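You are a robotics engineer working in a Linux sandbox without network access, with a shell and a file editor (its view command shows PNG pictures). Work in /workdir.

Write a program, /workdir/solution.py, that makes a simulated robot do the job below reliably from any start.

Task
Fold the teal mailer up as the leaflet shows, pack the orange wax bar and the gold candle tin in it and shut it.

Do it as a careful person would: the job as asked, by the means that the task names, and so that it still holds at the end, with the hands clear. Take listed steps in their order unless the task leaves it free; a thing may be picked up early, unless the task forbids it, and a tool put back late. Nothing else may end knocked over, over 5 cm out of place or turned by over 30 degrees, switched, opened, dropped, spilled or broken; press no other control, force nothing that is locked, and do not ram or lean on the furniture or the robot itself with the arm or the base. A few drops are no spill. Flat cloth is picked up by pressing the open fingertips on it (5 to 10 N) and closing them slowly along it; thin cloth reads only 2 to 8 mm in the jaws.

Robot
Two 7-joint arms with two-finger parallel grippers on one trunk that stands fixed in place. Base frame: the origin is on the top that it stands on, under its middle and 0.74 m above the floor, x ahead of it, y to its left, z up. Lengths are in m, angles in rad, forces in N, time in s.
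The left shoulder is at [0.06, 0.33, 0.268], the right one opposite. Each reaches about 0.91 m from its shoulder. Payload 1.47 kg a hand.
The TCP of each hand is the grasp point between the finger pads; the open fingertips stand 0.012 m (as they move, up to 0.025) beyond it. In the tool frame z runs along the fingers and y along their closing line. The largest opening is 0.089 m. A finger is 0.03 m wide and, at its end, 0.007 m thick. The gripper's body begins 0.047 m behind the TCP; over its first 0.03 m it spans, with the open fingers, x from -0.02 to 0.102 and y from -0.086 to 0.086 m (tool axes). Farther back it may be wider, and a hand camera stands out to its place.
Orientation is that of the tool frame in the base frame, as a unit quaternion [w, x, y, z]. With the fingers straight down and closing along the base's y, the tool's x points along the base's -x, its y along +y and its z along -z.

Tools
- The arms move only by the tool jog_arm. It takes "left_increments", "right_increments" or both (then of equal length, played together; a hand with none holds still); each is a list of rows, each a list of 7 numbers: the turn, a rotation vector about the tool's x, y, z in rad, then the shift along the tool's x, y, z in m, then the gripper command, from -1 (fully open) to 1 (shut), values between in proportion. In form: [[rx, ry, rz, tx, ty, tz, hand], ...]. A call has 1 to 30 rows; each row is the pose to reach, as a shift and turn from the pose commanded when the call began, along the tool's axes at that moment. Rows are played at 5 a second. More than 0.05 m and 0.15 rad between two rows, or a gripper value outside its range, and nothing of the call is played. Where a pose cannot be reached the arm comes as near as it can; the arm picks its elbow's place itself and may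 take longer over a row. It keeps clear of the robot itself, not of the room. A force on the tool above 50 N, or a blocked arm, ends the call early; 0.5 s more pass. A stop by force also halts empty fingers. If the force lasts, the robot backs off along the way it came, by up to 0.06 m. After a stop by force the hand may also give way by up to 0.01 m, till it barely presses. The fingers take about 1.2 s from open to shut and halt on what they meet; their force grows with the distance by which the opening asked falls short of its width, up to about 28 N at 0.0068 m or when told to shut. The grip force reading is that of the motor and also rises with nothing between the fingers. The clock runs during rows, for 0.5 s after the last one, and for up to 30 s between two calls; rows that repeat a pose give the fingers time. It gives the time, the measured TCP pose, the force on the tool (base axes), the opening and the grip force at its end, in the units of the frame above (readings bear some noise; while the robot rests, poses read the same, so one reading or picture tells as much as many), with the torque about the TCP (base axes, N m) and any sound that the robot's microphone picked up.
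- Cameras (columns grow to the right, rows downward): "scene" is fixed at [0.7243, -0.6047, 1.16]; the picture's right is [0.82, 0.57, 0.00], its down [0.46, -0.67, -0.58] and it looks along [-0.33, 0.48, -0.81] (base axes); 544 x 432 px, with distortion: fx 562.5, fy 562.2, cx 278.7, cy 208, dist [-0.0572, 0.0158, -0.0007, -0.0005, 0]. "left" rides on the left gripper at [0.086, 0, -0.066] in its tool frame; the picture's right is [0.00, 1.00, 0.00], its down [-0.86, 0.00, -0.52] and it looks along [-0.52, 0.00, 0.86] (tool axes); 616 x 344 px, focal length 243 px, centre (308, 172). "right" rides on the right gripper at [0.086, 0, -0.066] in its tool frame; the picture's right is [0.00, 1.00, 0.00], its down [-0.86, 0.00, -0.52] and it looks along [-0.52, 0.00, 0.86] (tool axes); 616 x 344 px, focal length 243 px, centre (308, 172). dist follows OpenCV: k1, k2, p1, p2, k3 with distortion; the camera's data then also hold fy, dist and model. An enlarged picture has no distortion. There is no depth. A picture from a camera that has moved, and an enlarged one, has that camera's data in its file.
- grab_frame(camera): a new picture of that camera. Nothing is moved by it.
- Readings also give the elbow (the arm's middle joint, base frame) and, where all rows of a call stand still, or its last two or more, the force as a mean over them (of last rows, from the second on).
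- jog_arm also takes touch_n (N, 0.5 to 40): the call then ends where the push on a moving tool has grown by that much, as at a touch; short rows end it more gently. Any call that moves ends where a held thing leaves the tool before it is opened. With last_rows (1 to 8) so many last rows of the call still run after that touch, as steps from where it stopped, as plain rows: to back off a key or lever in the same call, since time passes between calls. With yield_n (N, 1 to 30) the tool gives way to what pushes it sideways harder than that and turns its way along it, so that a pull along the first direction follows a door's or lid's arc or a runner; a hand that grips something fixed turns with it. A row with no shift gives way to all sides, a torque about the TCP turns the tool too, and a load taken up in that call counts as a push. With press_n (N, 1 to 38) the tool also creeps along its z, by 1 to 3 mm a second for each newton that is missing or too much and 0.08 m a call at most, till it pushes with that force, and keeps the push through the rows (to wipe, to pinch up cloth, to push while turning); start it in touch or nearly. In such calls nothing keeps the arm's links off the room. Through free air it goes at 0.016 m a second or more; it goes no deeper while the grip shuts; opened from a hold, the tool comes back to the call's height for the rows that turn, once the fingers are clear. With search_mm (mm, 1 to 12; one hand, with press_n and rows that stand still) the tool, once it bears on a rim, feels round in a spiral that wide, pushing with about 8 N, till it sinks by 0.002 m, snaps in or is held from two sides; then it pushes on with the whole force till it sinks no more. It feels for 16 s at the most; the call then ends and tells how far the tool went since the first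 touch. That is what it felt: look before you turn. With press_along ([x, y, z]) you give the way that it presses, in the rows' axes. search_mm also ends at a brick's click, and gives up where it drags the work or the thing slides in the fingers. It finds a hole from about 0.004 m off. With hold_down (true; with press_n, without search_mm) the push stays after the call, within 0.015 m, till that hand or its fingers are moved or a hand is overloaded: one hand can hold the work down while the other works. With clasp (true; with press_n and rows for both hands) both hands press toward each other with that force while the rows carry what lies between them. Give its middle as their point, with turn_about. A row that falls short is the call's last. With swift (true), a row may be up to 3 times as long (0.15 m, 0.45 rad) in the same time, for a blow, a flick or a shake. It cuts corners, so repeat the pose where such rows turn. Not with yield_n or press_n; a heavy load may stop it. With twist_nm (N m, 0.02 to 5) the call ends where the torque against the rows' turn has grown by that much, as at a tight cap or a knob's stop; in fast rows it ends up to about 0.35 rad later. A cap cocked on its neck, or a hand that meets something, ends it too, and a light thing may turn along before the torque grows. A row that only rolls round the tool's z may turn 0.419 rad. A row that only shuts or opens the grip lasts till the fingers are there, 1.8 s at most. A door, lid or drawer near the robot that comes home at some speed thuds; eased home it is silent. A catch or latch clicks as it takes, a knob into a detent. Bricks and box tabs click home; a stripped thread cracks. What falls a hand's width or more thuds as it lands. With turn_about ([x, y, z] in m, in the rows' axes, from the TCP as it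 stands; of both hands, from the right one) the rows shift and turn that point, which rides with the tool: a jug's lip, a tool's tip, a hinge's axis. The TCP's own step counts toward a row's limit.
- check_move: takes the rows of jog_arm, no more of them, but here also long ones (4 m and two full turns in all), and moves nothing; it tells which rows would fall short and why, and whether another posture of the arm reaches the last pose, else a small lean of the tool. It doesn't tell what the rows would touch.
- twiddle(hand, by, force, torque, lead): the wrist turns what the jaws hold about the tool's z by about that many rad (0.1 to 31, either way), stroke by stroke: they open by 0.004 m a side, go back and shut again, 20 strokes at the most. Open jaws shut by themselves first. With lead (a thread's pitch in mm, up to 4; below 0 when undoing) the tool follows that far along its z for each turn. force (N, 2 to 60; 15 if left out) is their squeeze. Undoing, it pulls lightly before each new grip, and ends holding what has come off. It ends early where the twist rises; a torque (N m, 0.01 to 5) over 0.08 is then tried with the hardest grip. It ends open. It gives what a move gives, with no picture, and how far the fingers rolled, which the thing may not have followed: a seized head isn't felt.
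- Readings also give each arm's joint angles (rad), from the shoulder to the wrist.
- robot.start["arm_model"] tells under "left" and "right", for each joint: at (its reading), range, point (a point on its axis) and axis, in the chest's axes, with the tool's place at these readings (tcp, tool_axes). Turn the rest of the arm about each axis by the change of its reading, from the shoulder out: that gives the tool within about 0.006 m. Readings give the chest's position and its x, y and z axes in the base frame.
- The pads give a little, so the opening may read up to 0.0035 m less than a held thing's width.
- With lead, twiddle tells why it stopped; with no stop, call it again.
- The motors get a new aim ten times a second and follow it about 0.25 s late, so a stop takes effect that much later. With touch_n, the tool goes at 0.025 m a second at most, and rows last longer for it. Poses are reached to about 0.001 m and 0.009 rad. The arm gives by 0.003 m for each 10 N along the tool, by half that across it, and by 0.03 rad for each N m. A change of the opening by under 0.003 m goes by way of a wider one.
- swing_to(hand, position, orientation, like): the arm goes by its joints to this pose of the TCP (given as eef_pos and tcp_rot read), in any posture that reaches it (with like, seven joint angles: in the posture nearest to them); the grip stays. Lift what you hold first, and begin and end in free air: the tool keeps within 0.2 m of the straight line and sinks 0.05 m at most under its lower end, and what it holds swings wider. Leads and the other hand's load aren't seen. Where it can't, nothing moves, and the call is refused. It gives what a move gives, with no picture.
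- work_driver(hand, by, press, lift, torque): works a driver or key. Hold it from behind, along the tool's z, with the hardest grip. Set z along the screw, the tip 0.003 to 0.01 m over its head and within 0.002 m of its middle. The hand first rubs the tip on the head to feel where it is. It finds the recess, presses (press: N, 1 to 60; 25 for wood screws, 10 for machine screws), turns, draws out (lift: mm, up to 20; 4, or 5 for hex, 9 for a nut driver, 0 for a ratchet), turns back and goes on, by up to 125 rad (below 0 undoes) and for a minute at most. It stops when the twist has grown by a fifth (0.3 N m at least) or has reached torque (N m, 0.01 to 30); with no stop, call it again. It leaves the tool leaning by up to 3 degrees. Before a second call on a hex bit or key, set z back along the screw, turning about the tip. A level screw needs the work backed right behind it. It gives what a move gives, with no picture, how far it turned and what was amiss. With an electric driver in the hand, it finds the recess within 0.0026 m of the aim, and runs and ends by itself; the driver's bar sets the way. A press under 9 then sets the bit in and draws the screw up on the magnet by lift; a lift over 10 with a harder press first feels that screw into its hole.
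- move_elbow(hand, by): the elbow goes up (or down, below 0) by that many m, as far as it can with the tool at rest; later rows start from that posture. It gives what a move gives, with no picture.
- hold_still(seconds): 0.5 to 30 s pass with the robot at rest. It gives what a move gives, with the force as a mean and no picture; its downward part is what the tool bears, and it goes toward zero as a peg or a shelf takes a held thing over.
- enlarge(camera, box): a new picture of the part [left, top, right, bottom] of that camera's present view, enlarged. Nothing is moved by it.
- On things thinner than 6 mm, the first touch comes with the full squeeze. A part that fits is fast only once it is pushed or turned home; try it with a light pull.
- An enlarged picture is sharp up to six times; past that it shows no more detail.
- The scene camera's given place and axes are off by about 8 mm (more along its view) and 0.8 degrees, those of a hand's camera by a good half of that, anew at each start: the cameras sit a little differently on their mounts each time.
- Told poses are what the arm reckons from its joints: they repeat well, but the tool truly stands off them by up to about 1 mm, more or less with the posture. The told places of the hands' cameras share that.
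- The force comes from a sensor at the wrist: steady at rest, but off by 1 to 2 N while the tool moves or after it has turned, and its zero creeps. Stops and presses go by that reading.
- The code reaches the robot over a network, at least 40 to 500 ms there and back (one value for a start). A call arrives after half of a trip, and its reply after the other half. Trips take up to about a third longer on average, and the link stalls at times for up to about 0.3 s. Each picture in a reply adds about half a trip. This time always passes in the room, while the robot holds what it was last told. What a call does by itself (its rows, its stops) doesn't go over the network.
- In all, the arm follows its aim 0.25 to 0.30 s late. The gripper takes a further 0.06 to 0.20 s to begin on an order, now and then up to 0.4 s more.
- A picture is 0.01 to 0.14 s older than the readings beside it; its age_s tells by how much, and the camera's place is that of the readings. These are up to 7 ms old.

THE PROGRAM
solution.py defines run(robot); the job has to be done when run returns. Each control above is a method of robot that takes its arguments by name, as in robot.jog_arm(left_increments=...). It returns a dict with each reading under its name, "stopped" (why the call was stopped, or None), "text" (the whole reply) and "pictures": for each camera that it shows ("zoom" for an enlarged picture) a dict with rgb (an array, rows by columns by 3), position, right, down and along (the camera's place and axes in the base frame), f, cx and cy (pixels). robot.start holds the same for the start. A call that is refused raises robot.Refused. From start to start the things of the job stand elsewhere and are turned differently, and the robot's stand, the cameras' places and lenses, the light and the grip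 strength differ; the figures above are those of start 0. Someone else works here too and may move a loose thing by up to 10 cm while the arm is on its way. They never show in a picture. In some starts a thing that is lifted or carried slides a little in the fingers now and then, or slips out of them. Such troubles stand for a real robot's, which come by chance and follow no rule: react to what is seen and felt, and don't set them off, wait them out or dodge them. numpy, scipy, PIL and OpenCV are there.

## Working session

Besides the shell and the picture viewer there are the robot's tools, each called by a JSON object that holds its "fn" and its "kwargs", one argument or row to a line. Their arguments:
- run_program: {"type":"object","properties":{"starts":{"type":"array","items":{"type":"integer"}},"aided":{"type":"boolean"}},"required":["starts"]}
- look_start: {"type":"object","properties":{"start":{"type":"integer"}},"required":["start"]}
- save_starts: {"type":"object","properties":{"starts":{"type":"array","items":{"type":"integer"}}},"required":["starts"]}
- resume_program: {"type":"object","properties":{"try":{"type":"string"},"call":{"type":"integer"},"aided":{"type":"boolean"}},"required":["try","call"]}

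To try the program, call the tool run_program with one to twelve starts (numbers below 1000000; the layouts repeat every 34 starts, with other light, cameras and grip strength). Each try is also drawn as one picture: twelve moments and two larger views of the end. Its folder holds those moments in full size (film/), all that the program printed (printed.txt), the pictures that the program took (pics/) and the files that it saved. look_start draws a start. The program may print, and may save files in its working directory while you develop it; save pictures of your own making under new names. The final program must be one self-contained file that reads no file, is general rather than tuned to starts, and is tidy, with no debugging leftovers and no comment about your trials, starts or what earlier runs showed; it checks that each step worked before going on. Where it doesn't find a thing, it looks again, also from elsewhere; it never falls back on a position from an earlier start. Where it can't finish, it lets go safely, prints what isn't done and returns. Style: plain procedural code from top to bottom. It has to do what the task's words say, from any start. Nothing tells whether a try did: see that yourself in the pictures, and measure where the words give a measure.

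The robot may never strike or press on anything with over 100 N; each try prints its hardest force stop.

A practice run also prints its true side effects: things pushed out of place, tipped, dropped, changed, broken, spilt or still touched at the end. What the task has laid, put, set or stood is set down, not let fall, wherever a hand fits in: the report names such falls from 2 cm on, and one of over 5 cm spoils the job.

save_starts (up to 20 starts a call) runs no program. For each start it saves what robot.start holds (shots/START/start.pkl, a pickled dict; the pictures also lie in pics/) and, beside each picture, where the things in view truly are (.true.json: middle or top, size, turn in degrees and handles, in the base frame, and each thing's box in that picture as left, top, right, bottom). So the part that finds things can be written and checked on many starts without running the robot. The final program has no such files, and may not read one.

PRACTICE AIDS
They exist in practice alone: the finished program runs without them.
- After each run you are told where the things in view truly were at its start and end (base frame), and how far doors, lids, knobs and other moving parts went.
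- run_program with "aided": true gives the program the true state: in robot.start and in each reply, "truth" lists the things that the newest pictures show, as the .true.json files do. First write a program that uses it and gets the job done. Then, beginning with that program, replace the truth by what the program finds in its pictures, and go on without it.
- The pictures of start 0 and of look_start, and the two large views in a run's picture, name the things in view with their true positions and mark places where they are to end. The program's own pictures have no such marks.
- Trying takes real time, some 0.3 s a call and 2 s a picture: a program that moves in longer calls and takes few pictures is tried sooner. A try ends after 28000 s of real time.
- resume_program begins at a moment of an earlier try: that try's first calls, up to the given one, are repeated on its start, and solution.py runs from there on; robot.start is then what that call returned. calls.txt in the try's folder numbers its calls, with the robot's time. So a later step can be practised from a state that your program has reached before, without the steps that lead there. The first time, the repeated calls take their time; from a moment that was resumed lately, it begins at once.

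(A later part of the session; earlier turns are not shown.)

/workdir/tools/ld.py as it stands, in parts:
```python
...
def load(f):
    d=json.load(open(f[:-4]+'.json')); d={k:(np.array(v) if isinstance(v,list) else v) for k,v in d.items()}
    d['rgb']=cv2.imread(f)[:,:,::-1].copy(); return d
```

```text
truly, parts that move: teal mailer left front ear turns from 90 (shut) to 0 (open) degrees: -0 at the start, -6.9 to 148.6 on the way, 89.5 at the end; teal mailer front wall turns from 90 (shut) to 0 (open) degrees: 0 at the start, 0 to 138.2 on the way, 89.1 at the end; teal mailer left outer wall turns from 90 (shut) to 0 (open) degrees: 0 at the start, 0 to 90.4 on the way, 89.6 at the end; teal mailer left wall top turns from 90 (shut) to 0 (open) degrees: 0 at the start, 0 to 98.3 on the way, 92.8 at the end; teal mailer left inner wall turns from 90 (shut) to 0 (open) degrees: 0 at the start, 0 to 107.4 on the way, 86.6 at the end; teal mailer left back ear turns from 90 (shut) to 0 (open) degrees: 0 at the start, -30.7 to 144.4 on the way, 89.5 at the end; teal mailer right front ear turns from 90 (shut) to 0 (open) degrees: -0 at the start, -6.9 to 149.5 on the way, 89.5 at the end; teal mailer back wall turns from 90 (shut) to 0 (open) degrees: -0 at the start, -1.3 to 148.9 on the way, 91.2 at the end
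The mailer is folded, packed and shut.

start 104: the program ran to its end; ended at 670 s after 322 calls; force stops 0; side effects: none; picture: runs/067_start104/film.png
truly, at the start (base frame, m): teal mailer middle [0.217, -0.103, 0.002], turned 83.0 degrees; orange wax bar middle [0.299, 0.221, 0.009], turned -103.0 degrees; teal mailer inside top [0.213, -0.102, 0.003], turned 83.0 degrees; teal mailer right front ear middle [0.318, 0.006, 0.002], turned to -0.0 degrees (shut 90.0, open 0.0); teal mailer front wall middle [0.305, -0.113, 0.002], turned to 0.0 degrees (shut 90.0, open 0.0); teal mailer right outer wall middle [0.233, 0.026, 0.002], turned to -0.0 degrees (shut 90.0, open 0.0); teal mailer right wall top middle [0.237, 0.061, 0.002], turned to 0.0 degrees (shut 90.0, open 0.0); teal mailer right inner wall middle [0.242, 0.095, 0.002], turned to 0.0 degrees (shut 90.0, open 0.0); teal mailer left front ear middle [0.289, -0.232, 0.002], turned to -0.0 degrees (shut 90.0, open 0.0); teal mailer right back ear middle [0.146, 0.027, 0.002], turned to 0.0 degrees (shut 90.0, open 0.0); teal mailer back wall middle [0.13, -0.092, 0.002], turned to -0.0 degrees (shut 90.0, open 0.0); teal mailer left outer wall middle [0.202, -0.232, 0.002], turned to 0.0 degrees (shut 90.0, open 0.0); teal mailer left wall top middle [0.198, -0.266, 0.002], turned to 0.0 degrees (shut 90.0, open 0.0); teal mailer left back ear middle [0.117, -0.211, 0.002], turned to 0.0 degrees (shut 90.0, open 0.0); teal mailer left inner wall middle [0.193, -0.3, 0.002], turned to 0.0 degrees (shut 90.0, open 0.0)
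truly, at the end (base frame, m): teal mailer right wall top middle [0.358, 0.06, 0.065], turned to 88.7 degrees (shut 90.0, open 0.0); teal mailer left wall top middle [0.35, -0.131, 0.065], turned to 89.7 degrees (shut 90.0, open 0.0); teal mailer right outer wall middle [0.358, 0.063, 0.033], turned to 89.6 degrees (shut 90.0, open 0.0); teal mailer right lid wing middle [0.355, 0.052, 0.039], turned to 89.1 degrees (shut 90.0, open 0.0); teal mailer right inner wall middle [0.357, 0.056, 0.034], turned to 90.6 degrees (shut 90.0, open 0.0); teal mailer left outer wall middle [0.35, -0.134, 0.033], turned to 89.6 degrees (shut 90.0, open 0.0); teal mailer left lid wing middle [0.349, -0.123, 0.039], turned to 89.4 degrees (shut 90.0, open 0.0); teal mailer left inner wall middle [0.351, -0.127, 0.034], turned to 89.7 degrees (shut 90.0, open 0.0); teal mailer lid middle [0.352, -0.035, 0.062], turned to 92.4 degrees (shut 90.0, open 0.0); teal mailer front wall middle [0.411, -0.038, 0.033], turned to 89.7 degrees (shut 90.0, open 0.0); teal mailer tuck flap middle [0.407, -0.037, 0.032], turned to 87.0 degrees (shut 90.0, open 0.0); teal mailer back wall middle [0.298, -0.033, 0.033], turned to 90.0 degrees (shut 90.0, open 0.0); thumb nut middle [0.293, -0.515, 0.008], turned -90.0 degrees; pipe rack middle [0.208, -0.55, 0.01], turned 90.0 degrees
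truly, parts that move: teal mailer right front ear turns from 90 (shut) to 0 (open) degrees: -0 at the start, -19.3 to 152 on the way, 89.5 at the end; teal mailer front wall turns from 90 (shut) to 0 (open) degrees: 0 at the start, 0 to 143.5 on the way, 89.7 at the end; teal mailer right outer wall turns from 90 (shut) to 0 (open) degrees: -0 at the start, -0.1 to 90.5 on the way, 89.6 at the end; teal mailer right wall top turns from 90 (shut) to 0 (open) degrees: 0 at the start, 0 to 90.6 on the way, 88.7 at the end; teal mailer right inner wall turns from 90 (shut) to 0 (open) degrees: 0 at the start, 0 to 109.3 on the way, 90.6 at the end; teal mailer left front ear turns from 90 (shut) to 0 (open) degrees: -0 at the start, -19.3 to 149.6 on the way, 89.5 at the end; teal mailer right back ear turns from 90 (shut) to 0 (open) degrees: 0 at the start, -26.5 to 155.8 on the way, 89.5 at the end; teal mailer back wall turns from 90 (shut) to 0 (open) degrees: -0 at the start, -1.4 to 147.3 on the way, 90 at the end
The mailer is folded, packed and shut.

start 105: the program ran to its end; ended at 661 s after 324 calls; force stops 0; side effects: none; picture: runs/067_start105/film.png
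truly, at the start (base frame, m): teal mailer middle [0.203, -0.082, 0.002], turned 89.0 degrees; orange wax bar middle [0.259, 0.335, 0.009], turned -96.0 degrees; teal mailer inside top [0.199, -0.082, 0.003], turned 89.0 degrees; gold candle tin middle [0.138, 0.22, 0.01], turned 99.0 degrees; teal mailer front wall middle [0.291, -0.084, 0.002], turned to 0.0 degrees (shut 90.0, open 0.0); teal mailer right front ear middle [0.292, 0.036, 0.002], turned to -0.0 degrees (shut 90.0, open 0.0); teal mailer left front ear middle [0.288, -0.204, 0.002], turned to -0.0 degrees (shut 90.0, open 0.0); teal mailer right outer wall middle [0.206, 0.048, 0.002], turned to -0.0 degrees (shut 90.0, open 0.0); teal mailer right wall top middle [0.206, 0.082, 0.002], turned to 0.0 degrees (shut 90.0, open 0.0); teal mailer right inner wall middle [0.207, 0.117, 0.002], turned to 0.0 degrees (shut 90.0, open 0.0); teal mailer left outer wall middle [0.201, -0.212, 0.002], turned to 0.0 degrees (shut 90.0, open 0.0); teal mailer left wall top middle [0.2, -0.247, 0.002], turned to 0.0 degrees (shut 90.0, open 0.0); teal mailer back wall middle [0.115, -0.081, 0.002], turned to -0.0 degrees (shut 90.0, open 0.0); teal mailer right back ear middle [0.119, 0.039, 0.002], turned to 0.0 degrees (shut 90.0, open 0.0); teal mailer left inner wall middle [0.2, -0.282, 0.002], turned to 0.0 degrees (shut 90.0, open 0.0)
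truly, at the end (base frame, m): teal mailer right wall top middle [0.35, 0.059, 0.064], turned to 92.3 degrees (shut 90.0, open 0.0); teal mailer left wall top middle [0.345, -0.131, 0.064], turned to 92.7 degrees (shut 90.0, open 0.0); teal mailer right outer wall middle [0.351, 0.062, 0.033], turned to 89.6 degrees (shut 90.0, open 0.0); teal mailer right lid wing middle [0.349, 0.051, 0.039], turned to 89.5 degrees (shut 90.0, open 0.0); teal mailer left outer wall middle [0.345, -0.135, 0.033], turned to 89.6 degrees (shut 90.0, open 0.0); teal mailer right inner wall middle [0.35, 0.055, 0.033], turned to 87.0 degrees (shut 90.0, open 0.0); teal mailer left lid wing middle [0.345, -0.123, 0.039], turned to 89.0 degrees (shut 90.0, open 0.0); teal mailer left inner wall middle [0.346, -0.127, 0.033], turned to 86.7 degrees (shut 90.0, open 0.0); teal mailer lid middle [0.348, -0.036, 0.062], turned to 91.2 degrees (shut 90.0, open 0.0); teal mailer front wall middle [0.405, -0.038, 0.033], turned to 89.1 degrees (shut 90.0, open 0.0); teal mailer back wall middle [0.292, -0.035, 0.033], turned to 91.2 degrees (shut 90.0, open 0.0); thumb nut middle [0.293, -0.465, 0.008], turned -90.0 degrees; vent pipe middle [0.208, -0.472, 0.039], turned -90.0 degrees; pipe rack middle [0.208, -0.5, 0.01], turned 90.0 degrees; vent pipe middle [0.208, -0.528, 0.039], turned -90.0 degrees
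truly, parts that move: teal mailer front wall turns from 90 (shut) to 0 (open) degrees: 0 at the start, 0 to 139.5 on the way, 89.1 at the end; teal mailer right front ear turns from 90 (shut) to 0 (open) degrees: -0 at the start, -9.4 to 150 on the way, 89.5 at the end; teal mailer left front ear turns from 90 (shut) to 0 (open) degrees: -0 at the start, -9.4 to 147.9 on the way, 89.5 at the end; teal mailer right outer wall turns from 90 (shut) to 0 (open) degrees: -0 at the start, -0 to 90.4 on the way, 89.6 at the end; teal mailer right wall top turns from 90 (shut) to 0 (open) degrees: 0 at the start, 0 to 99.1 on the way, 92.3 at the end; teal mailer right inner wall turns from 90 (shut) to 0 (open) degrees: 0 at the start, 0 to 108.9 on the way, 87 at the end; teal mailer left outer wall turns from 90 (shut) to 0 (open) degrees: 0 at the start, 0 to 90.3 on the way, 89.6 at the end; teal mailer left wall top turns from 90 (shut) to 0 (open) degrees: 0 at the start, 0 to 99.1 on the way, 92.7 at the end
The mailer is folded, packed and shut.

start 106: the program ran to its end; ended at 583 s after 348 calls; force stops 0; side effects: none; picture: runs/067_start106/film.png
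truly, at the start (base frame, m): teal mailer middle [0.262, -0.079, 0.002], turned 94.0 degrees; orange wax bar middle [0.176, 0.265, 0.009], turned -58.0 degrees; teal mailer inside top [0.258, -0.079, 0.003], turned 94.0 degrees; gold candle tin middle [0.28, 0.234, 0.01], turned 70.0 degrees; teal mailer front wall middle [0.35, -0.073, 0.002], turned to 0.0 degrees (shut 90.0, open 0.0); teal mailer right front ear middle [0.341, 0.046, 0.002], turned to -0.0 degrees (shut 90.0, open 0.0); teal mailer right inner wall middle [0.249, 0.12, 0.002], turned to 0.0 degrees (shut 90.0, open 0.0); teal mailer left front ear middle [0.356, -0.193, 0.002], turned to -0.0 degrees (shut 90.0, open 0.0); teal mailer right wall top middle [0.251, 0.085, 0.002], turned to 0.0 degrees (shut 90.0, open 0.0); teal mailer left outer wall middle [0.27, -0.209, 0.002], turned to 0.0 degrees (shut 90.0, open 0.0); teal mailer right outer wall middle [0.254, 0.051, 0.002], turned to -0.0 degrees (shut 90.0, open 0.0); teal mailer left wall top middle [0.272, -0.244, 0.002], turned to 0.0 degrees (shut 90.0, open 0.0); teal mailer back wall middle [0.174, -0.085, 0.002], turned to -0.0 degrees (shut 90.0, open 0.0); teal mailer left inner wall middle [0.275, -0.278, 0.002], turned to 0.0 degrees (shut 90.0, open 0.0); teal mailer left back ear middle [0.183, -0.204, 0.002], turned to 0.0 degrees (shut 90.0, open 0.0); teal mailer right back ear middle [0.168, 0.035, 0.002], turned to 0.0 degrees (shut 90.0, open 0.0)
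truly, at the end (base frame, m): teal mailer right wall top middle [0.348, 0.056, 0.064], turned to 92.6 degrees (shut 90.0, open 0.0); teal mailer left wall top middle [0.345, -0.134, 0.064], turned to 92.2 degrees (shut 90.0, open 0.0); teal mailer right outer wall middle [0.348, 0.059, 0.033], turned to 89.6 degrees (shut 90.0, open 0.0); teal mailer left outer wall middle [0.345, -0.138, 0.033], turned to 89.6 degrees (shut 90.0, open 0.0); teal mailer left lid wing middle [0.344, -0.126, 0.039], turned to 89.0 degrees (shut 90.0, open 0.0); teal mailer right lid wing middle [0.347, 0.048, 0.039], turned to 89.0 degrees (shut 90.0, open 0.0); teal mailer right inner wall middle [0.348, 0.052, 0.033], turned to 86.7 degrees (shut 90.0, open 0.0); teal mailer left inner wall middle [0.345, -0.13, 0.033], turned to 87.1 degrees (shut 90.0, open 0.0); teal mailer lid middle [0.346, -0.039, 0.062], turned to 91.2 degrees (shut 90.0, open 0.0); teal mailer front wall middle [0.403, -0.04, 0.033], turned to 89.1 degrees (shut 90.0, open 0.0); teal mailer back wall middle [0.29, -0.038, 0.033], turned to 91.2 degrees (shut 90.0, open 0.0); thumb nut middle [0.293, -0.515, 0.008], turned -90.0 degrees; vent pipe middle [0.208, -0.522, 0.039], turned -90.0 degrees; pipe rack middle [0.208, -0.55, 0.01], turned 90.0 degrees; vent pipe middle [0.208, -0.578, 0.039], turned -90.0 degrees
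truly, parts that move: teal mailer front wall turns from 90 (shut) to 0 (open) degrees: 0 at the start, 0 to 145.5 on the way, 89.1 at the end; teal mailer right front ear turns from 90 (shut) to 0 (open) degrees: -0 at the start, -24.7 to 149.2 on the way, 89.5 at the end; teal mailer right inner wall turns from 90 (shut) to 0 (open) degrees: 0 at the start, 0 to 108.8 on the way, 86.7 at the end; teal mailer left front ear turns from 90 (shut) to 0 (open) degrees: -0 at the start, -24.7 to 150.1 on the way, 89.5 at the end; teal mailer right wall top turns from 90 (shut) to 0 (open) degrees: 0 at the start, 0 to 96.7 on the way, 92.6 at the end; teal mailer left outer wall turns from 90 (shut) to 0 (open) degrees: 0 at the start, 0 to 90.4 on the way, 89.6 at the end; teal mailer right outer wall turns from 90 (shut) to 0 (open) degrees: -0 at the start, -0.1 to 90.5 on the way, 89.6 at the end; teal mailer left wall top turns from 90 (shut) to 0 (open) degrees: 0 at the start, 0 to 97.7 on the way, 92.2 at the end
The mailer is folded, packed and shut.

start 108: the program ran to its end; ended at 575 s after 319 calls; force stops 0; side effects: none; picture: runs/067_start108/film.png
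truly, at the start (base frame, m): teal mailer middle [0.23, -0.028, 0.002], turned 98.0 degrees; orange wax bar middle [0.055, 0.193, 0.009], turned -69.0 degrees; teal mailer inside top [0.226, -0.028, 0.003], turned 98.0 degrees; gold candle tin middle [0.208, 0.32, 0.01], turned -18.0 degrees; teal mailer front wall middle [0.317, -0.015, 0.002], turned to 0.0 degrees (shut 90.0, open 0.0); teal mailer right front ear middle [0.3, 0.103, 0.002], turned to -0.0 degrees (shut 90.0, open 0.0); teal mailer left front ear middle [0.333, -0.134, 0.002], turned to -0.0 degrees (shut 90.0, open 0.0); teal mailer right outer wall middle [0.213, 0.101, 0.002], turned to -0.0 degrees (shut 90.0, open 0.0); teal mailer left outer wall middle [0.248, -0.156, 0.002], turned to 0.0 degrees (shut 90.0, open 0.0); teal mailer right wall top middle [0.208, 0.136, 0.002], turned to 0.0 degrees (shut 90.0, open 0.0); teal mailer left wall top middle [0.253, -0.191, 0.002], turned to 0.0 degrees (shut 90.0, open 0.0); teal mailer right inner wall middle [0.203, 0.17, 0.002], turned to 0.0 degrees (shut 90.0, open 0.0); teal mailer left inner wall middle [0.258, -0.225, 0.002], turned to 0.0 degrees (shut 90.0, open 0.0)
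truly, at the end (base frame, m): teal mailer right wall top middle [0.35, 0.059, 0.064], turned to 92.8 degrees (shut 90.0, open 0.0); teal mailer left wall top middle [0.348, -0.132, 0.064], turned to 92.3 degrees (shut 90.0, open 0.0); teal mailer right outer wall middle [0.351, 0.062, 0.033], turned to 89.6 degrees (shut 90.0, open 0.0); teal mailer right lid wing middle [0.349, 0.05, 0.039], turned to 91.4 degrees (shut 90.0, open 0.0); teal mailer left outer wall middle [0.347, -0.135, 0.033], turned to 89.6 degrees (shut 90.0, open 0.0); teal mailer left lid wing middle [0.347, -0.123, 0.039], turned to 90.7 degrees (shut 90.0, open 0.0); teal mailer right inner wall middle [0.35, 0.055, 0.033], turned to 86.6 degrees (shut 90.0, open 0.0); teal mailer left inner wall middle [0.348, -0.128, 0.033], turned to 87.0 degrees (shut 90.0, open 0.0); teal mailer lid middle [0.349, -0.037, 0.062], turned to 91.2 degrees (shut 90.0, open 0.0); teal mailer front wall middle [0.406, -0.037, 0.033], turned to 89.1 degrees (shut 90.0, open 0.0); teal mailer back wall middle [0.293, -0.036, 0.033], turned to 91.2 degrees (shut 90.0, open 0.0); thumb nut middle [0.293, -0.515, 0.008], turned -90.0 degrees; vent pipe middle [0.208, -0.522, 0.039], turned -90.0 degrees; pipe rack middle [0.208, -0.55, 0.01], turned 90.0 degrees
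truly, parts that move: teal mailer front wall turns from 90 (shut) to 0 (open) degrees: 0 at the start, 0 to 146.1 on the way, 89.1 at the end; teal mailer right front ear turns from 90 (shut) to 0 (open) degrees: -0 at the start, -26.5 to 150.1 on the way, 89.5 at the end; teal mailer left front ear turns from 90 (shut) to 0 (open) degrees: -0 at the start, -26.5 to 148.1 on the way, 89.5 at the end; teal mailer right outer wall turns from 90 (shut) to 0 (open) degrees: -0 at the start, -0.1 to 90.5 on the way, 89.6 at the end; teal mailer left outer wall turns from 90 (shut) to 0 (open) degrees: 0 at the start, 0 to 90.3 on the way, 89.6 at the end; teal mailer right wall top turns from 90 (shut) to 0 (open) degrees: 0 at the start, 0 to 98 on the way, 92.8 at the end; teal mailer left wall top turns from 90 (shut) to 0 (open) degrees: 0 at the start, 0 to 98 on the way, 92.3 at the end; teal mailer right inner wall turns from 90 (shut) to 0 (open) degrees: 0 at the start, 0 to 109 on the way, 86.6 at the end
The mailer is folded, packed and shut.

start 109: the program ran to its end; ended at 559 s after 327 calls; force stops 0; side effects: none; picture: runs/067_start109/film.png
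truly, at the start (base frame, m): teal mailer middle [0.202, -0.067, 0.002], turned 68.0 degrees; orange wax bar middle [0.062, 0.224, 0.009], turned -45.0 degrees; teal mailer inside top [0.199, -0.066, 0.003], turned 68.0 degrees; gold candle tin middle [0.222, 0.341, 0.01], turned 115.0 degrees; teal mailer right front ear middle [0.327, 0.012, 0.002], turned to -0.0 degrees (shut 90.0, open 0.0); teal mailer front wall middle [0.284, -0.1, 0.002], turned to 0.0 degrees (shut 90.0, open 0.0); teal mailer right inner wall middle [0.276, 0.118, 0.002], turned to 0.0 degrees (shut 90.0, open 0.0); teal mailer right wall top middle [0.264, 0.086, 0.002], turned to 0.0 degrees (shut 90.0, open 0.0); teal mailer right outer wall middle [0.251, 0.053, 0.002], turned to -0.0 degrees (shut 90.0, open 0.0); teal mailer left front ear middle [0.238, -0.211, 0.002], turned to -0.0 degrees (shut 90.0, open 0.0)
truly, at the end (base frame, m): teal mailer right wall top middle [0.301, 0.057, 0.064], turned to 92.6 degrees (shut 90.0, open 0.0); teal mailer left wall top middle [0.298, -0.133, 0.064], turned to 92.5 degrees (shut 90.0, open 0.0); teal mailer right outer wall middle [0.301, 0.06, 0.033], turned to 89.6 degrees (shut 90.0, open 0.0); teal mailer right lid wing middle [0.3, 0.049, 0.039], turned to 89.5 degrees (shut 90.0, open 0.0); teal mailer left outer wall middle [0.298, -0.137, 0.033], turned to 89.6 degrees (shut 90.0, open 0.0); teal mailer left lid wing middle [0.297, -0.125, 0.039], turned to 89.5 degrees (shut 90.0, open 0.0); teal mailer right inner wall middle [0.301, 0.053, 0.033], turned to 86.7 degrees (shut 90.0, open 0.0); teal mailer left inner wall middle [0.298, -0.129, 0.033], turned to 86.9 degrees (shut 90.0, open 0.0); teal mailer lid middle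 [0.299, -0.038, 0.062], turned to 91.2 degrees (shut 90.0, open 0.0); teal mailer front wall middle [0.356, -0.039, 0.033], turned to 89.1 degrees (shut 90.0, open 0.0); teal mailer back wall middle [0.244, -0.037, 0.033], turned to 91.2 degrees (shut 90.0, open 0.0); thumb nut middle [0.243, -0.465, 0.008], turned -90.0 degrees; vent pipe middle [0.158, -0.472, 0.039], turned -90.0 degrees; pipe rack middle [0.158, -0.5, 0.01], turned 90.0 degrees; vent pipe middle [0.158, -0.528, 0.039], turned -90.0 degrees
truly, parts that move: teal mailer right front ear turns from 90 (shut) to 0 (open) degrees: -0 at the start, -13.6 to 148.4 on the way, 89.5 at the end; teal mailer front wall turns from 90 (shut) to 0 (open) degrees: 0 at the start, 0 to 141.5 on the way, 89.1 at the end; teal mailer right inner wall turns from 90 (shut) to 0 (open) degrees: 0 at the start, 0 to 109 on the way, 86.7 at the end; teal mailer right wall top turns from 90 (shut) to 0 (open) degrees: 0 at the start, 0 to 98 on the way, 92.6 at the end; teal mailer right outer wall turns from 90 (shut) to 0 (open) degrees: -0 at the start, -0 to 90.4 on the way, 89.6 at the end; teal mailer left front ear turns from 90 (shut) to 0 (open) degrees: -0 at the start, -13.6 to 149.6 on the way, 89.5 at the end; teal mailer left outer wall turns from 90 (shut) to 0 (open) degrees: 0 at the start, 0 to 90.3 on the way, 89.6 at the end; teal mailer left wall top turns from 90 (shut) to 0 (open) degrees: 0 at the start, 0 to 97.3 on the way, 92.5 at the end
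The mailer is folded, packed and shut.

start 110: the program ran to its end; ended at 579 s after 328 calls; force stops 0; side effects: none; picture: runs/067_start110/film.png
truly, at the start (base frame, m): teal mailer middle [0.225, -0.05, 0.002], turned 82.0 degrees; orange wax bar middle [0.365, 0.164, 0.009], turned -101.0 degrees; teal mailer inside top [0.221, -0.05, 0.003], turned 82.0 degrees; gold candle tin middle [0.23, 0.331, 0.01], turned -83.0 degrees; teal mailer front wall middle [0.311, -0.063, 0.002], turned to 0.0 degrees (shut 90.0, open 0.0); teal mailer right front ear middle [0.328, 0.056, 0.002], turned to -0.0 degrees (shut 90.0, open 0.0); teal mailer left front ear middle [0.293, -0.181, 0.002], turned to -0.0 degrees (shut 90.0, open 0.0); teal mailer right inner wall middle [0.253, 0.147, 0.002], turned to 0.0 degrees (shut 90.0, open 0.0); teal mailer right outer wall middle [0.243, 0.078, 0.002], turned to -0.0 degrees (shut 90.0, open 0.0); teal mailer right wall top middle [0.248, 0.113, 0.002], turned to 0.0 degrees (shut 90.0, open 0.0); teal mailer left outer wall middle [0.206, -0.179, 0.002], turned to 0.0 degrees (shut 90.0, open 0.0); teal mailer left wall top middle [0.201, -0.213, 0.002], turned to 0.0 degrees (shut 90.0, open 0.0); teal mailer right back ear middle [0.156, 0.081, 0.002], turned to 0.0 degrees (shut 90.0, open 0.0); teal mailer back wall middle [0.137, -0.038, 0.002], turned to -0.0 degrees (shut 90.0, open 0.0); teal mailer left inner wall middle [0.196, -0.247, 0.002], turned to 0.0 degrees (shut 90.0, open 0.0); teal mailer left back ear middle [0.122, -0.156, 0.002], turned to 0.0 degrees (shut 90.0, open 0.0)
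truly, at the end (base frame, m): teal mailer right wall top middle [0.354, 0.06, 0.064], turned to 92.5 degrees (shut 90.0, open 0.0); teal mailer left wall top middle [0.345, -0.131, 0.064], turned to 92.3 degrees (shut 90.0, open 0.0); teal mailer right outer wall middle [0.354, 0.063, 0.033], turned to 89.6 degrees (shut 90.0, open 0.0); teal mailer right lid wing middle [0.352, 0.051, 0.039], turned to 90.2 degrees (shut 90.0, open 0.0); teal mailer right inner wall middle [0.354, 0.056, 0.033], turned to 86.8 degrees (shut 90.0, open 0.0); teal mailer left outer wall middle [0.345, -0.134, 0.033], turned to 89.6 degrees (shut 90.0, open 0.0); teal mailer left lid wing middle [0.344, -0.123, 0.039], turned to 89.7 degrees (shut 90.0, open 0.0); teal mailer left inner wall middle [0.345, -0.127, 0.033], turned to 87.1 degrees (shut 90.0, open 0.0); teal mailer lid middle [0.349, -0.036, 0.062], turned to 91.2 degrees (shut 90.0, open 0.0); teal mailer front wall middle [0.406, -0.038, 0.033], turned to 89.1 degrees (shut 90.0, open 0.0); teal mailer tuck flap middle [0.403, -0.038, 0.032], turned to 88.4 degrees (shut 90.0, open 0.0); teal mailer back wall middle [0.294, -0.033, 0.033], turned to 91.2 degrees (shut 90.0, open 0.0); thumb nut middle [0.293, -0.515, 0.008], turned -90.0 degrees; vent pipe middle [0.208, -0.522, 0.039], turned -90.0 degrees; pipe rack middle [0.208, -0.55, 0.01], turned 90.0 degrees; vent pipe middle [0.208, -0.578, 0.039], turned -90.0 degrees
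truly, parts that move: teal mailer front wall turns from 90 (shut) to 0 (open) degrees: 0 at the start, 0 to 138.8 on the way, 89.1 at the end; teal mailer right front ear turns from 90 (shut) to 0 (open) degrees: -0 at the start, -7.9 to 149.6 on the way, 89.5 at the end; teal mailer left front ear turns from 90 (shut) to 0 (open) degrees: -0 at the start, -7.9 to 147.7 on the way, 89.5 at the end; teal mailer right inner wall turns from 90 (shut) to 0 (open) degrees: 0 at the start, 0 to 109.4 on the way, 86.8 at the end; teal mailer right outer wall turns from 90 (shut) to 0 (open) degrees: -0 at the start, -0.1 to 90.5 on the way, 89.6 at the end; teal mailer right wall top turns from 90 (shut) to 0 (open) degrees: 0 at the start, 0 to 97.2 on the way, 92.5 at the end; teal mailer left outer wall turns from 90 (shut) to 0 (open) degrees: 0 at the start, 0 to 90.4 on the way, 89.6 at the end; teal mailer left wall top turns from 90 (shut) to 0 (open) degrees: 0 at the start, 0 to 97.8 on the way, 92.3 at the end
The mailer is folded, packed and shut.

start 111: the program ran to its end; ended at 568 s after 318 calls; force stops 0; side effects: none; picture: runs/067_start111/film.png
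truly, at the start (base frame, m): teal mailer middle [0.214, -0.101, 0.002], turned 92.0 degrees; orange wax bar middle [0.116, 0.17, 0.009], turned 42.0 degrees; teal mailer inside top [0.21, -0.101, 0.003], turned 92.0 degrees; gold candle tin middle [0.242, 0.221, 0.01], turned 159.0 degrees; teal mailer front wall middle [0.302, -0.097, 0.002], turned to 0.0 degrees (shut 90.0, open 0.0); teal mailer right front ear middle [0.296, 0.023, 0.002], turned to -0.0 degrees (shut 90.0, open 0.0); teal mailer left front ear middle [0.306, -0.217, 0.002], turned to -0.0 degrees (shut 90.0, open 0.0); teal mailer right inner wall middle [0.207, 0.098, 0.002], turned to 0.0 degrees (shut 90.0, open 0.0); teal mailer right wall top middle [0.208, 0.064, 0.002], turned to 0.0 degrees (shut 90.0, open 0.0); teal mailer left outer wall middle [0.219, -0.23, 0.002], turned to 0.0 degrees (shut 90.0, open 0.0); teal mailer right outer wall middle [0.209, 0.029, 0.002], turned to -0.0 degrees (shut 90.0, open 0.0); teal mailer left wall top middle [0.221, -0.265, 0.002], turned to 0.0 degrees (shut 90.0, open 0.0); teal mailer left inner wall middle [0.222, -0.3, 0.002], turned to 0.0 degrees (shut 90.0, open 0.0); teal mailer back wall middle [0.126, -0.104, 0.002], turned to -0.0 degrees (shut 90.0, open 0.0); teal mailer left back ear middle [0.132, -0.224, 0.002], turned to 0.0 degrees (shut 90.0, open 0.0); teal mailer right back ear middle [0.123, 0.016, 0.002], turned to 0.0 degrees (shut 90.0, open 0.0)
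truly, at the end (base frame, m): teal mailer middle [0.347, -0.038, 0.002], turned 89.0 degrees; teal mailer right wall top middle [0.348, 0.057, 0.064], turned to 92.4 degrees (shut 90.0, open 0.0); teal mailer left wall top middle [0.346, -0.133, 0.064], turned to 92.9 degrees (shut 90.0, open 0.0); teal mailer right outer wall middle [0.348, 0.06, 0.033], turned to 89.6 degrees (shut 90.0, open 0.0); teal mailer right lid wing middle [0.347, 0.048, 0.039], turned to 91.0 degrees (shut 90.0, open 0.0); teal mailer left outer wall middle [0.346, -0.137, 0.033], turned to 89.6 degrees (shut 90.0, open 0.0); teal mailer right inner wall middle [0.348, 0.053, 0.033], turned to 87.0 degrees (shut 90.0, open 0.0); teal mailer left lid wing middle [0.345, -0.125, 0.039], turned to 89.0 degrees (shut 90.0, open 0.0); teal mailer left inner wall middle [0.346, -0.129, 0.033], turned to 86.4 degrees (shut 90.0, open 0.0); teal mailer lid middle [0.347, -0.038, 0.062], turned to 91.2 degrees (shut 90.0, open 0.0); teal mailer front wall middle [0.404, -0.039, 0.033], turned to 89.1 degrees (shut 90.0, open 0.0); teal mailer tuck flap middle [0.401, -0.039, 0.032], turned to 88.4 degrees (shut 90.0, open 0.0); teal mailer back wall middle [0.291, -0.037, 0.033], turned to 91.2 degrees (shut 90.0, open 0.0); thumb nut middle [0.293, -0.515, 0.008], turned -90.0 degrees; vent pipe middle [0.208, -0.522, 0.039], turned -90.0 degrees; pipe rack middle [0.208, -0.55, 0.01], turned 90.0 degrees
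truly, parts that move: teal mailer front wall turns from 90 (shut) to 0 (open) degrees: 0 at the start, 0 to 142.6 on the way, 89.1 at the end; teal mailer right front ear turns from 90 (shut) to 0 (open) degrees: -0 at the start, -16.9 to 149.8 on the way, 89.5 at the end; teal mailer left front ear turns from 90 (shut) to 0 (open) degrees: -0 at the start, -16.9 to 150.1 on the way, 89.5 at the end; teal mailer right inner wall turns from 90 (shut) to 0 (open) degrees: 0 at the start, 0 to 109.5 on the way, 87 at the end; teal mailer right wall top turns from 90 (shut) to 0 (open) degrees: 0 at the start, 0 to 99.1 on the way, 92.4 at the end; teal mailer left outer wall turns from 90 (shut) to 0 (open) degrees: 0 at the start, 0 to 90.3 on the way, 89.6 at the end; teal mailer right outer wall turns from 90 (shut) to 0 (open) degrees: -0 at the start, -0.1 to 90.4 on the way, 89.6 at the end; teal mailer left wall top turns from 90 (shut) to 0 (open) degrees: 0 at the start, 0 to 98.7 on the way, 92.9 at the end
The mailer is folded, packed and shut.
```

```bash
cd /workdir && ls runs/067_start101 runs/067_start101/film; ls runs/067_start101/pics | grep png | tail -32 | tr '\n' ' '; tail -3 runs/067_start101/calls.txt | cut -c1-200; cat runs/067_start101/pics/$(ls runs/067_start101/pics | grep json | tail -1) | head -c 600; cat runs/067_start101/printed.txt
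```

```text
runs/067_start101:
calls.txt
film
film.png
pics
printed.txt
solution.py

runs/067_start101/film:
00_0s.png
01_27s.png
02_52s.png
03_76s.png
04_107s.png
05_137s.png
06_188s.png
07_244s.png
08_310s.png
09_387s.png
10_480s.png
11_577s.png
262_right.png 263_left.png 264_right.png 267_left.png 268_right.png 274_left.png 275_right.png 278_left.png 286_right.png 292_right.png 293_left.png 294_right.png 297_left.png 298_right.png 304_left.png 305_right.png 311_left.png 312_right.png 318_left.png 319_right.png 324_left.png 325_right.png 333_left.png 334_right.png 338_left.png 339_right.png 346_left.png 347_right.png 358_left.png 359_right.png 370_left.png 371_right.png 325 576.8 s swing_to
326 576.9 s grab_frame
327 577.2 s grab_frame
{"position": [0.4036, -0.3039, 0.2244], "right": [-0.9358, -0.3435, 0.0794], "down": [-0.2098, 0.7235, 0.6578], "along": [-0.2834, 0.5988, -0.7491], "f": 242.6, "cx": 308.0, "cy": 172.0, "age_s": 0.026}The mailer is folded, packed and shut.
```

```bash
cd /workdir && cat > tools/inside.py <<'E'
import sys,glob,json,cv2,numpy as np
tiles=[]
for d in sorted(glob.glob(f'/workdir/runs/{sys.argv[1]}_*')):
    pick=None
    for f in sorted(glob.glob(d+'/pics/*.png')):
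        if 'scene' in f: continue
        c=json.load(open(f[:-4]+'.json')); p=np.array(c['position']); a=np.array(c['along'])
        if not (0.19<p[2]<0.25 and a[2]<-0.78 and abs(a[1])>0.5 and -0.27<p[1]<-0.04): continue
        im=cv2.imread(f).astype(int); warm=(im[...,2]-im[...,0]>70)[60:330,180:440].sum()
        if warm>1500: pick=f
    a=cv2.imread(pick)[20:344,128:488] if pick else np.zeros((324,360,3),np.uint8)
    a=cv2.resize(a,(240,216)); cv2.putText(a,d.split('_')[-1],(3,14),0,0.5,(0,0,255),2)
    e=cv2.imread(sorted(glob.glob(d+'/pics/*_left.png'))[-1])[20:344,128:488]; e=cv2.resize(e,(240,216))
    tiles.append(np.vstack([a,e]))
n=6 if len(tiles)>10 else 5
while len(tiles)%n: tiles.append(tiles[0]*0)
cv2.imwrite('/workdir/view/a.png',np.vstack([np.hstack(tiles[i:i+n]) for i in range(0,len(tiles),n)]))
E
python tools/inside.py 067
```

```text
(no output)
```

View /workdir/view/a.png

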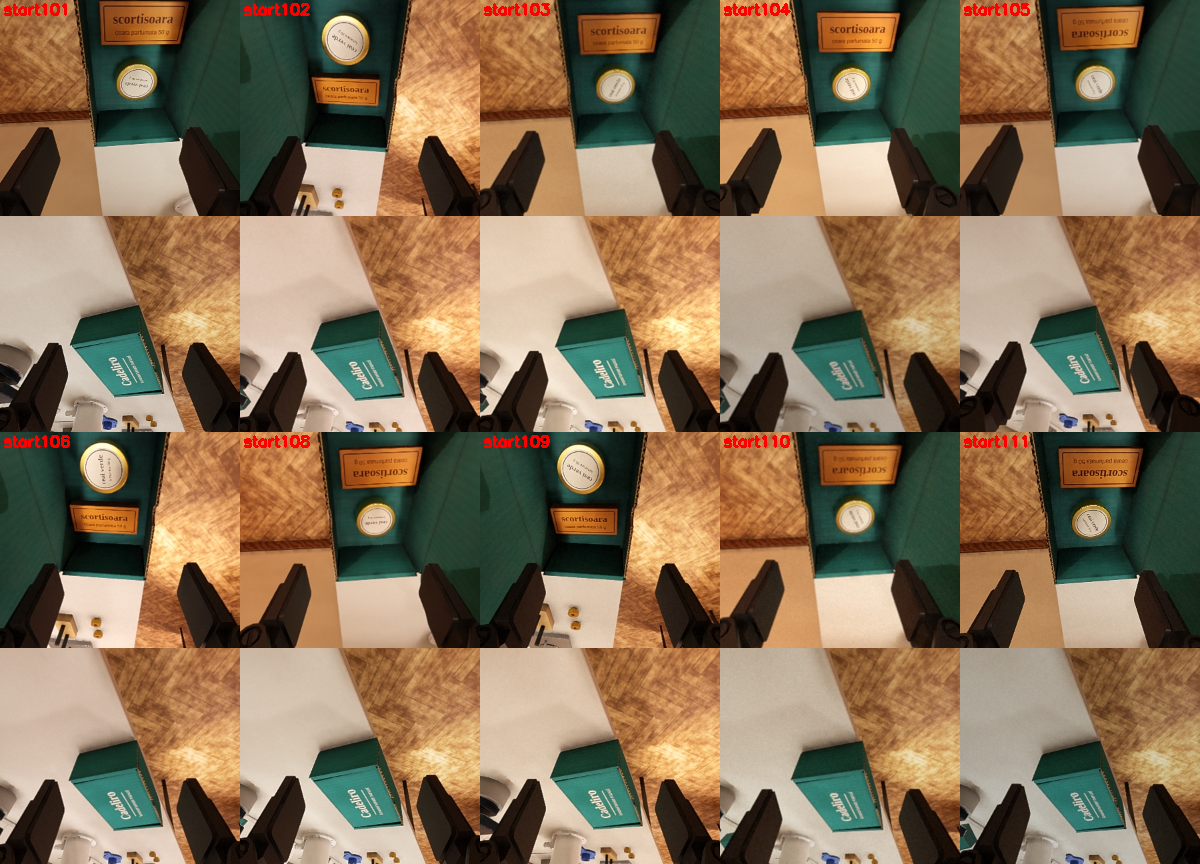

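{"fn": "look_start", "kwargs": {
  "start": 18
}}

```text
time_s: 0.0
left_eef_pos: [0.4626, -0.0104, 0.3214]
left_tcp_rot: [-0.001, 0.002, 1.0, 0.001]
left_force: [0.0, 0.0, 0.0]
left_torque: [0.0, 0.0, 0.0]
left_finger_gap: 0.0888
left_gripper_force: 0.0
left_joint angles: [0.443, 0.176, 0.29, 1.566, -0.051, 1.408, -2.407]
left_elbow: [0.1451, 0.273, 0.548]
right_eef_pos: [0.2683, -0.3771, 0.24]
right_tcp_rot: [0.0, -0.001, 1.0, 0.0]
right_force: [0.0, 0.0, 0.0]
right_torque: [0.0, 0.0, 0.0]
right_finger_gap: 0.0888
right_gripper_force: 0.0
right_joint angles: [-0.915, -1.122, 0.476, 2.712, 0.426, 1.51, 2.417]
right_elbow: [-0.07, -0.122, 0.4369]
chest position: [-0.0001, -0.0001, 0.2681]
chest axes: [[1.0, 0.0, 0.0], [0.0, 1.0, 0.0], [0.0, 0.0, 1.0]]
pictures: runs/068_start18/pics/000_scene.png, runs/068_start18/pics/000_right.png, runs/068_start18/pics/000_left.png
```

View /workdir/runs/068_start18/pics/000_scene.png

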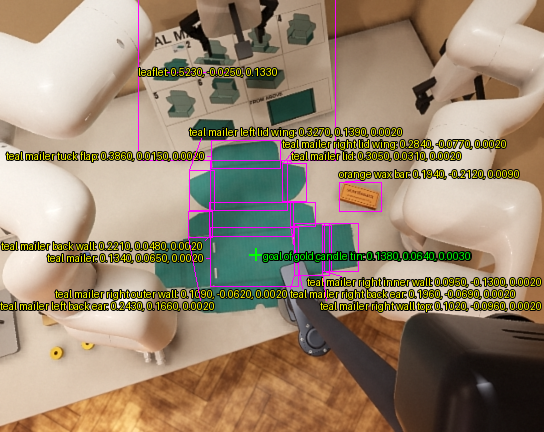

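```bash
cd /workdir && python - <<'E'
import cv2,numpy as np,json,glob
a=[cv2.imread(f) for f in sorted(glob.glob('shots/18/pics/*.png'))]
print(sorted(glob.glob('shots/18/pics/*')))
s=cv2.resize(a[2],(866,688),interpolation=cv2.INTER_CUBIC)
cv2.imwrite('view/a.png',np.hstack([s,np.vstack(a[:2])]))
seen={}
for f in glob.glob('shots/18/pics/*.true.json'):
    d=json.load(open(f))
    for t in (d if isinstance(d,list) else d.get('things',[])): seen[t['name']+str(np.round(t.get('centre',[0]),2))]=t
for k,t in seen.items(): print(t['name'],t.get('centre'),t.get('size'),t.get('yaw'))
E
```

```text
['shots/18/pics/000_left.json', 'shots/18/pics/000_left.png', 'shots/18/pics/000_left.true.json', 'shots/18/pics/000_right.json', 'shots/18/pics/000_right.png', 'shots/18/pics/000_right.true.json', 'shots/18/pics/000_scene.json', 'shots/18/pics/000_scene.png', 'shots/18/pics/000_scene.true.json']
teal mailer [0.134, 0.065, 0.002] [0.196, 0.113, 0.003] -101.0
orange wax bar [0.194, -0.212, 0.009] [0.09, 0.042, 0.017] -125.0
teal mailer inside None [0.152, 0.086] -101.0
gold candle tin [0.185, -0.38, 0.01] [0.054, 0.054, 0.02] -60.0
leaflet [0.523, -0.025, 0.133] [0.42, 0.193, 0.265] -89.0
teal mailer tuck flap [0.386, 0.015, 0.002] None None
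teal mailer lid [0.305, 0.031, 0.002] None None
teal mailer right lid wing [0.284, -0.077, 0.002] None None
teal mailer left lid wing [0.327, 0.139, 0.002] None None
teal mailer right inner wall [0.095, -0.13, 0.002] None None
teal mailer right back ear [0.196, -0.069, 0.002] None None
teal mailer right wall top [0.102, -0.096, 0.002] None None
teal mailer back wall [0.221, 0.048, 0.002] None None
teal mailer right outer wall [0.109, -0.062, 0.002] None None
teal mailer left back ear [0.243, 0.166, 0.002] None None
```

View /workdir/view/a.png

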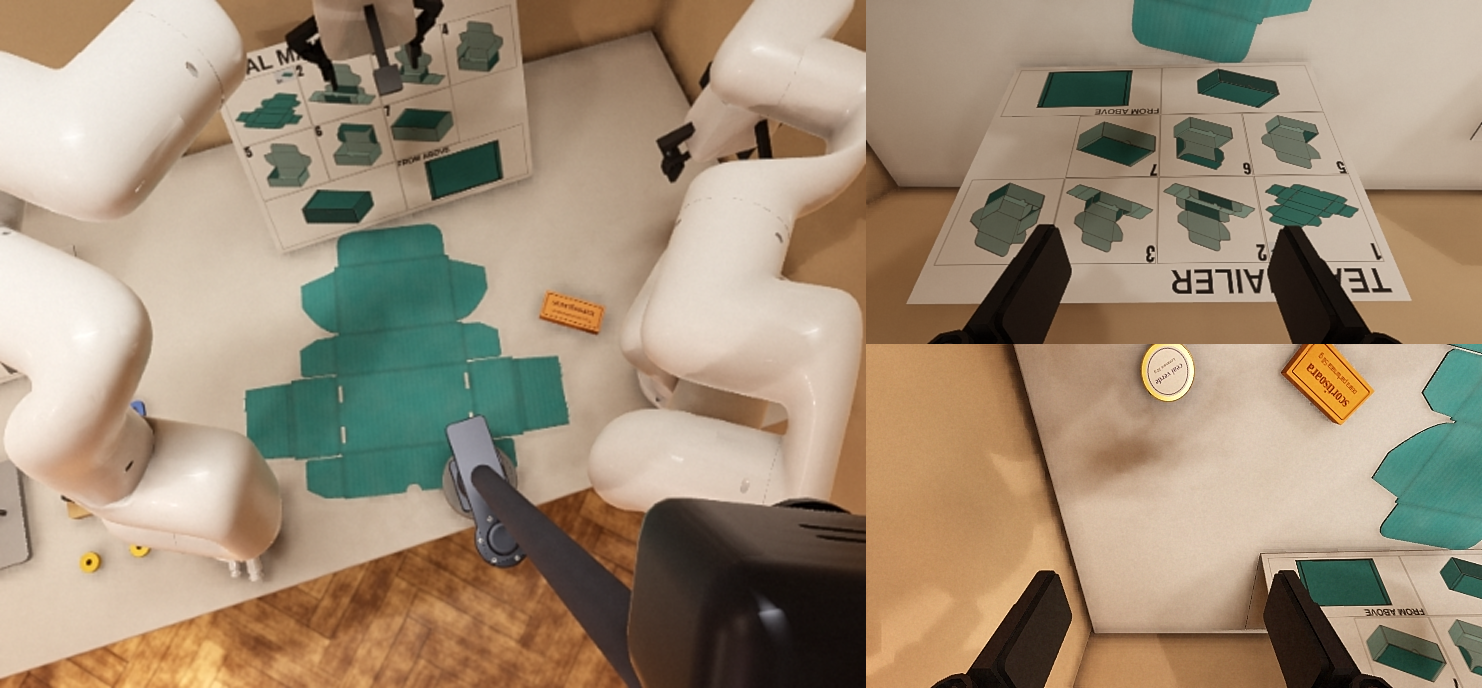

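```bash
cd /workdir && ls; ls runs | head -24 | tr '\n' ' '; for r in runs/00[4-9]_* runs/01[0-2]_*; do echo "## $r $(wc -l < $r/solution.py) $(ls $r | tr '\n' ' ')"; done; ls *.md notes* 2>/dev/null
```

```text
__pycache__
final_067.py
pics
prog
prog_060
prog_064
prog_067
runs
shots
solution.py
src
start0
tools
view
002_start1 004_start18 005_start17 006_start5 007_start5 008_start5 009_start5 010_start5 011_start5 012_start5 013_start5 014_start5 015_start5 016_start5 017_start5 018_start5 019_start5 020_start5 021_start5 022_start5 023_start5 024_start5 025_start5 026_start5 ## runs/004_start18 28 calls.txt film film.png pics printed.txt solution.py 
## runs/005_start17 105 calls.txt film film.png pics printed.txt solution.py 
## runs/006_start5 114 calls.txt film film.png log.jsonl pics printed.txt say.txt solution.py 
## runs/007_start5 149 calls.txt film film.png log.jsonl pics printed.txt say.txt solution.py 
## runs/008_start5 155 calls.txt film film.png log.jsonl pics printed.txt say.txt solution.py 
## runs/009_start5 162 calls.txt film film.png log.jsonl pics printed.txt say.txt solution.py 
## runs/010_start5 146 calls.txt film film.png log.jsonl printed.txt say.txt solution.py 
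## runs/011_start5 165 calls.txt film film.png log.jsonl printed.txt say.txt solution.py 
## runs/012_start5 167 calls.txt film film.png log.jsonl printed.txt say.txt solution.py 
```

```bash
cd /workdir && for r in 006 007 008 009; do echo "## $r"; sed -n '/^def run/,$p' runs/${r}_start5/solution.py | cut -c1-170 | head -30; done 2>&1 | head -110
```

```text
## 006
def run(robot):
    begin(robot); true_box()
    Dn=frame([0,0,-1],D(0,1,0))
    go('right',tip(W(0,0,60),Dn,0.089),tip(W(0,0,12),Dn,0.089))
    say(call('check_move',right_increments=[[0,0,0,0,0.1,-0.1,0]]))
    say(call('check_move',right_increments=[[0,0,0,0.25,0.0,-0.1,0]])['text'])
    go('right',tip(W(0,0,-5),Dn,0.089),speed=0.01,touch_n=3)
    go('right',S['right'])
    for z in (3,2,1,0,-1): go('right',tip(W(0,0,z),Dn,0.089))
    for v in (-10,-30,-60): go('right',tip(W(0,v,-1),Dn,0.089),speed=0.04)
    go('right',tip(W(-60,-60,-1),frame([0,0,-1],[-1,0,0]),0.089),speed=0.04)
    go('right',tip(W(-60,-60,30),frame([0,0,-1],[-1,0,0]),0.089),speed=0.04)
    true_box()
    go('right',tip(W(0,0,20),Dn,0))
    go('right',tip(W(0,0,20),Dn,0))
    for z in (5,4,3,2,1,0): go('right',tip(W(0,0,z),Dn,0))
    go('right',tip(W(0,0,20),Dn,0))
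## 007
def run(robot):
    begin(robot); true_box()
    go('left',([0.42,0.2,0.3],S['left'][1],0))
    swing('left',tip(W(120,-40,150),O(-90,25)))
    swing('right',tip(W(-130,-100,150),O(-90,0)))
    both([tip(W(60,0,150),O(-90,25)),tip(W(60,0,15),O(-90,25))],[tip(W(-60,-145,60),O(-90)),tip(W(-60,-145,10),O(-90))])
    both([tip(W(60,0,2),O(-90,25))],[tip(W(-60,-145,5),O(-90))],speed=0.02)
    go('right',tip(W(-60,-145,-4),O(-90)),speed=0.01,touch_n=2)
    for v in (-138,-135,-134,-133,-132): go('right',tip(W(-60,v,0.8),O(-90)))
    for a in (3,6,10,20,30): go('right',tip(W(-60,-56.5-15-60.5*cos(a),0.8+55*sin(a)),O(-90)))
    zoom(W(0,0,0),0.25)
    def push(a,h=25):
        return tip(W(-60,-56.5-15-1.5/sin(a)-h/np.tan(np.radians(a)),h+1.5),O(-90))
    for a in (40,60,50,40,30,25,60,75,90,80,70,60,50,40,30): go('right',push(a),speed=0.05)
    zoom(W(0,0,0),0.25)
    call('hold_still',seconds=10); say(angles())
    go('right',push(40,50),push(90,55),speed=0.05)
    for v in (10,20,30,40,30,20,10,0,-10,-20,-30): go('right',tip(W(-60,-56.5-16.5+v,40),O(-90)),speed=0.05)
    zoom(W(0,0,0),0.25)
    for i in range(3): call('hold_still',seconds=10); say(angles())
## 008
def run(robot):
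    begin(robot); true_box()
    go('left',([0.42,0.15,0.3],S['left'][1],0.07))
    swing('right',tip(W(-200,-100,150),O(-90,0)))
    swing('left',tip(W(40,-100,150),O(-90,0),0.07))
    both([tip(W(20,0,15),O(-90),0.07)],[tip(W(-245,0,30),O(-90,0,-20))])
    go('left',tip(W(20,0,-3),O(-90),0.07),speed=0.02)
    E=-229
    for name,R,gap,x,y,z0 in (('outer0',O(-90),0,0,7,0.3),('pad',O(-90,0),0.06,0,-30,3.5),('outer15',O(-90,-15),0,0,7,3.6),('corner',O(-135,0),0,-15,7,0.3),('inlean',O(-9
        true_box()
        if R[:,1]@D(1,0,0)<0: y=-y
        say(name)
        if name=='pad': R=O(-90,-8); z0=1.2
        if name=='outer15': continue
        go('right',at(W(E-10,0,25),R,gap,x,y)); go('right',S['right'],S['right'],S['right'],at(W(E-5,0,z0),R,gap,x,y),speed=0.03)
        for d in (-1,0,1,2): go('right',at(W(E+d,0,z0),R,gap,x,y),speed=0.01)
        for z in (2,5,10,20): go('right',at(W(E+2+z*z/260,0,z0+z),R,gap,x,y),speed=0.01)
        zoom(W(-200,0,0),0.15)
        go('right',at(W(E-15,0,z0+20),R,gap,x,y),speed=0.05)
## 009
def run(robot):
    begin(robot); true_box()
    go('left',([0.42,0.15,0.3],S['left'][1],0.08))
    swing('right',tip(W(-100,-130,150),O(-90,0)))
    swing('left',tip(W(120,-100,150),O(-90,0),0.08))
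    R=O(-90)
    both([tip(W(115,0,15),O(-90,0,-20),0.08)],[tip(W(-50,-145,30),R)])
    both([at(W(115,-15,-4),O(-90,0,-20),0.08,15)],[at(W(-50,-125,0.5),R,0,-15)],speed=0.02)
    def edge(a,r=60.5): return at(W(-50,-56.5-r*cos(a),0.5+(r-3)*sin(a)),R,0,-15)
    def push(a,h=25): return at(W(-50,-56.5-1.5/sin(a)-h/np.tan(np.radians(a)),h+1.5),R,0,-15)
    go('right',edge(0),speed=0.01)
    go('right',*[edge(a) for a in range(2,31,2)],speed=0.02)
    go('right',push(30,25),push(30,4),speed=0.05)
    go('right',push(5,4),speed=0.05)
    go('right',push(60,20),speed=0.05)
    go('right',push(5,4),speed=0.05)
    go('right',push(60,20),push(90,25),speed=0.05)
    go('right',push(30,25),push(10,8),speed=0.05)
    call('hold_still',seconds=5); say(angles())
    for v,z in ((20,30),(35,30),(48,20),(56,12)):
        go('right',push(60,20),push(90,45),speed=0.05)
        Q=O(-90,0,-25)
        go('right',at(W(-50,-58,50),Q,0,-15),*[at(W(-50,-56.5-48*cos(a),2+48*sin(a)),Q,0,-15) for a in np.linspace(90,90+v*1.3,6)],speed=0.05)
        go('right',*[at(W(-50,-56.5-48*cos(a),2+48*sin(a)),Q,0,-15) for a in np.linspace(90+v*1.3,30,10)],speed=0.1)
        zoom(W(0,0,0),0.25)
    for i in range(2): call('hold_still',seconds=10); say(angles())
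```

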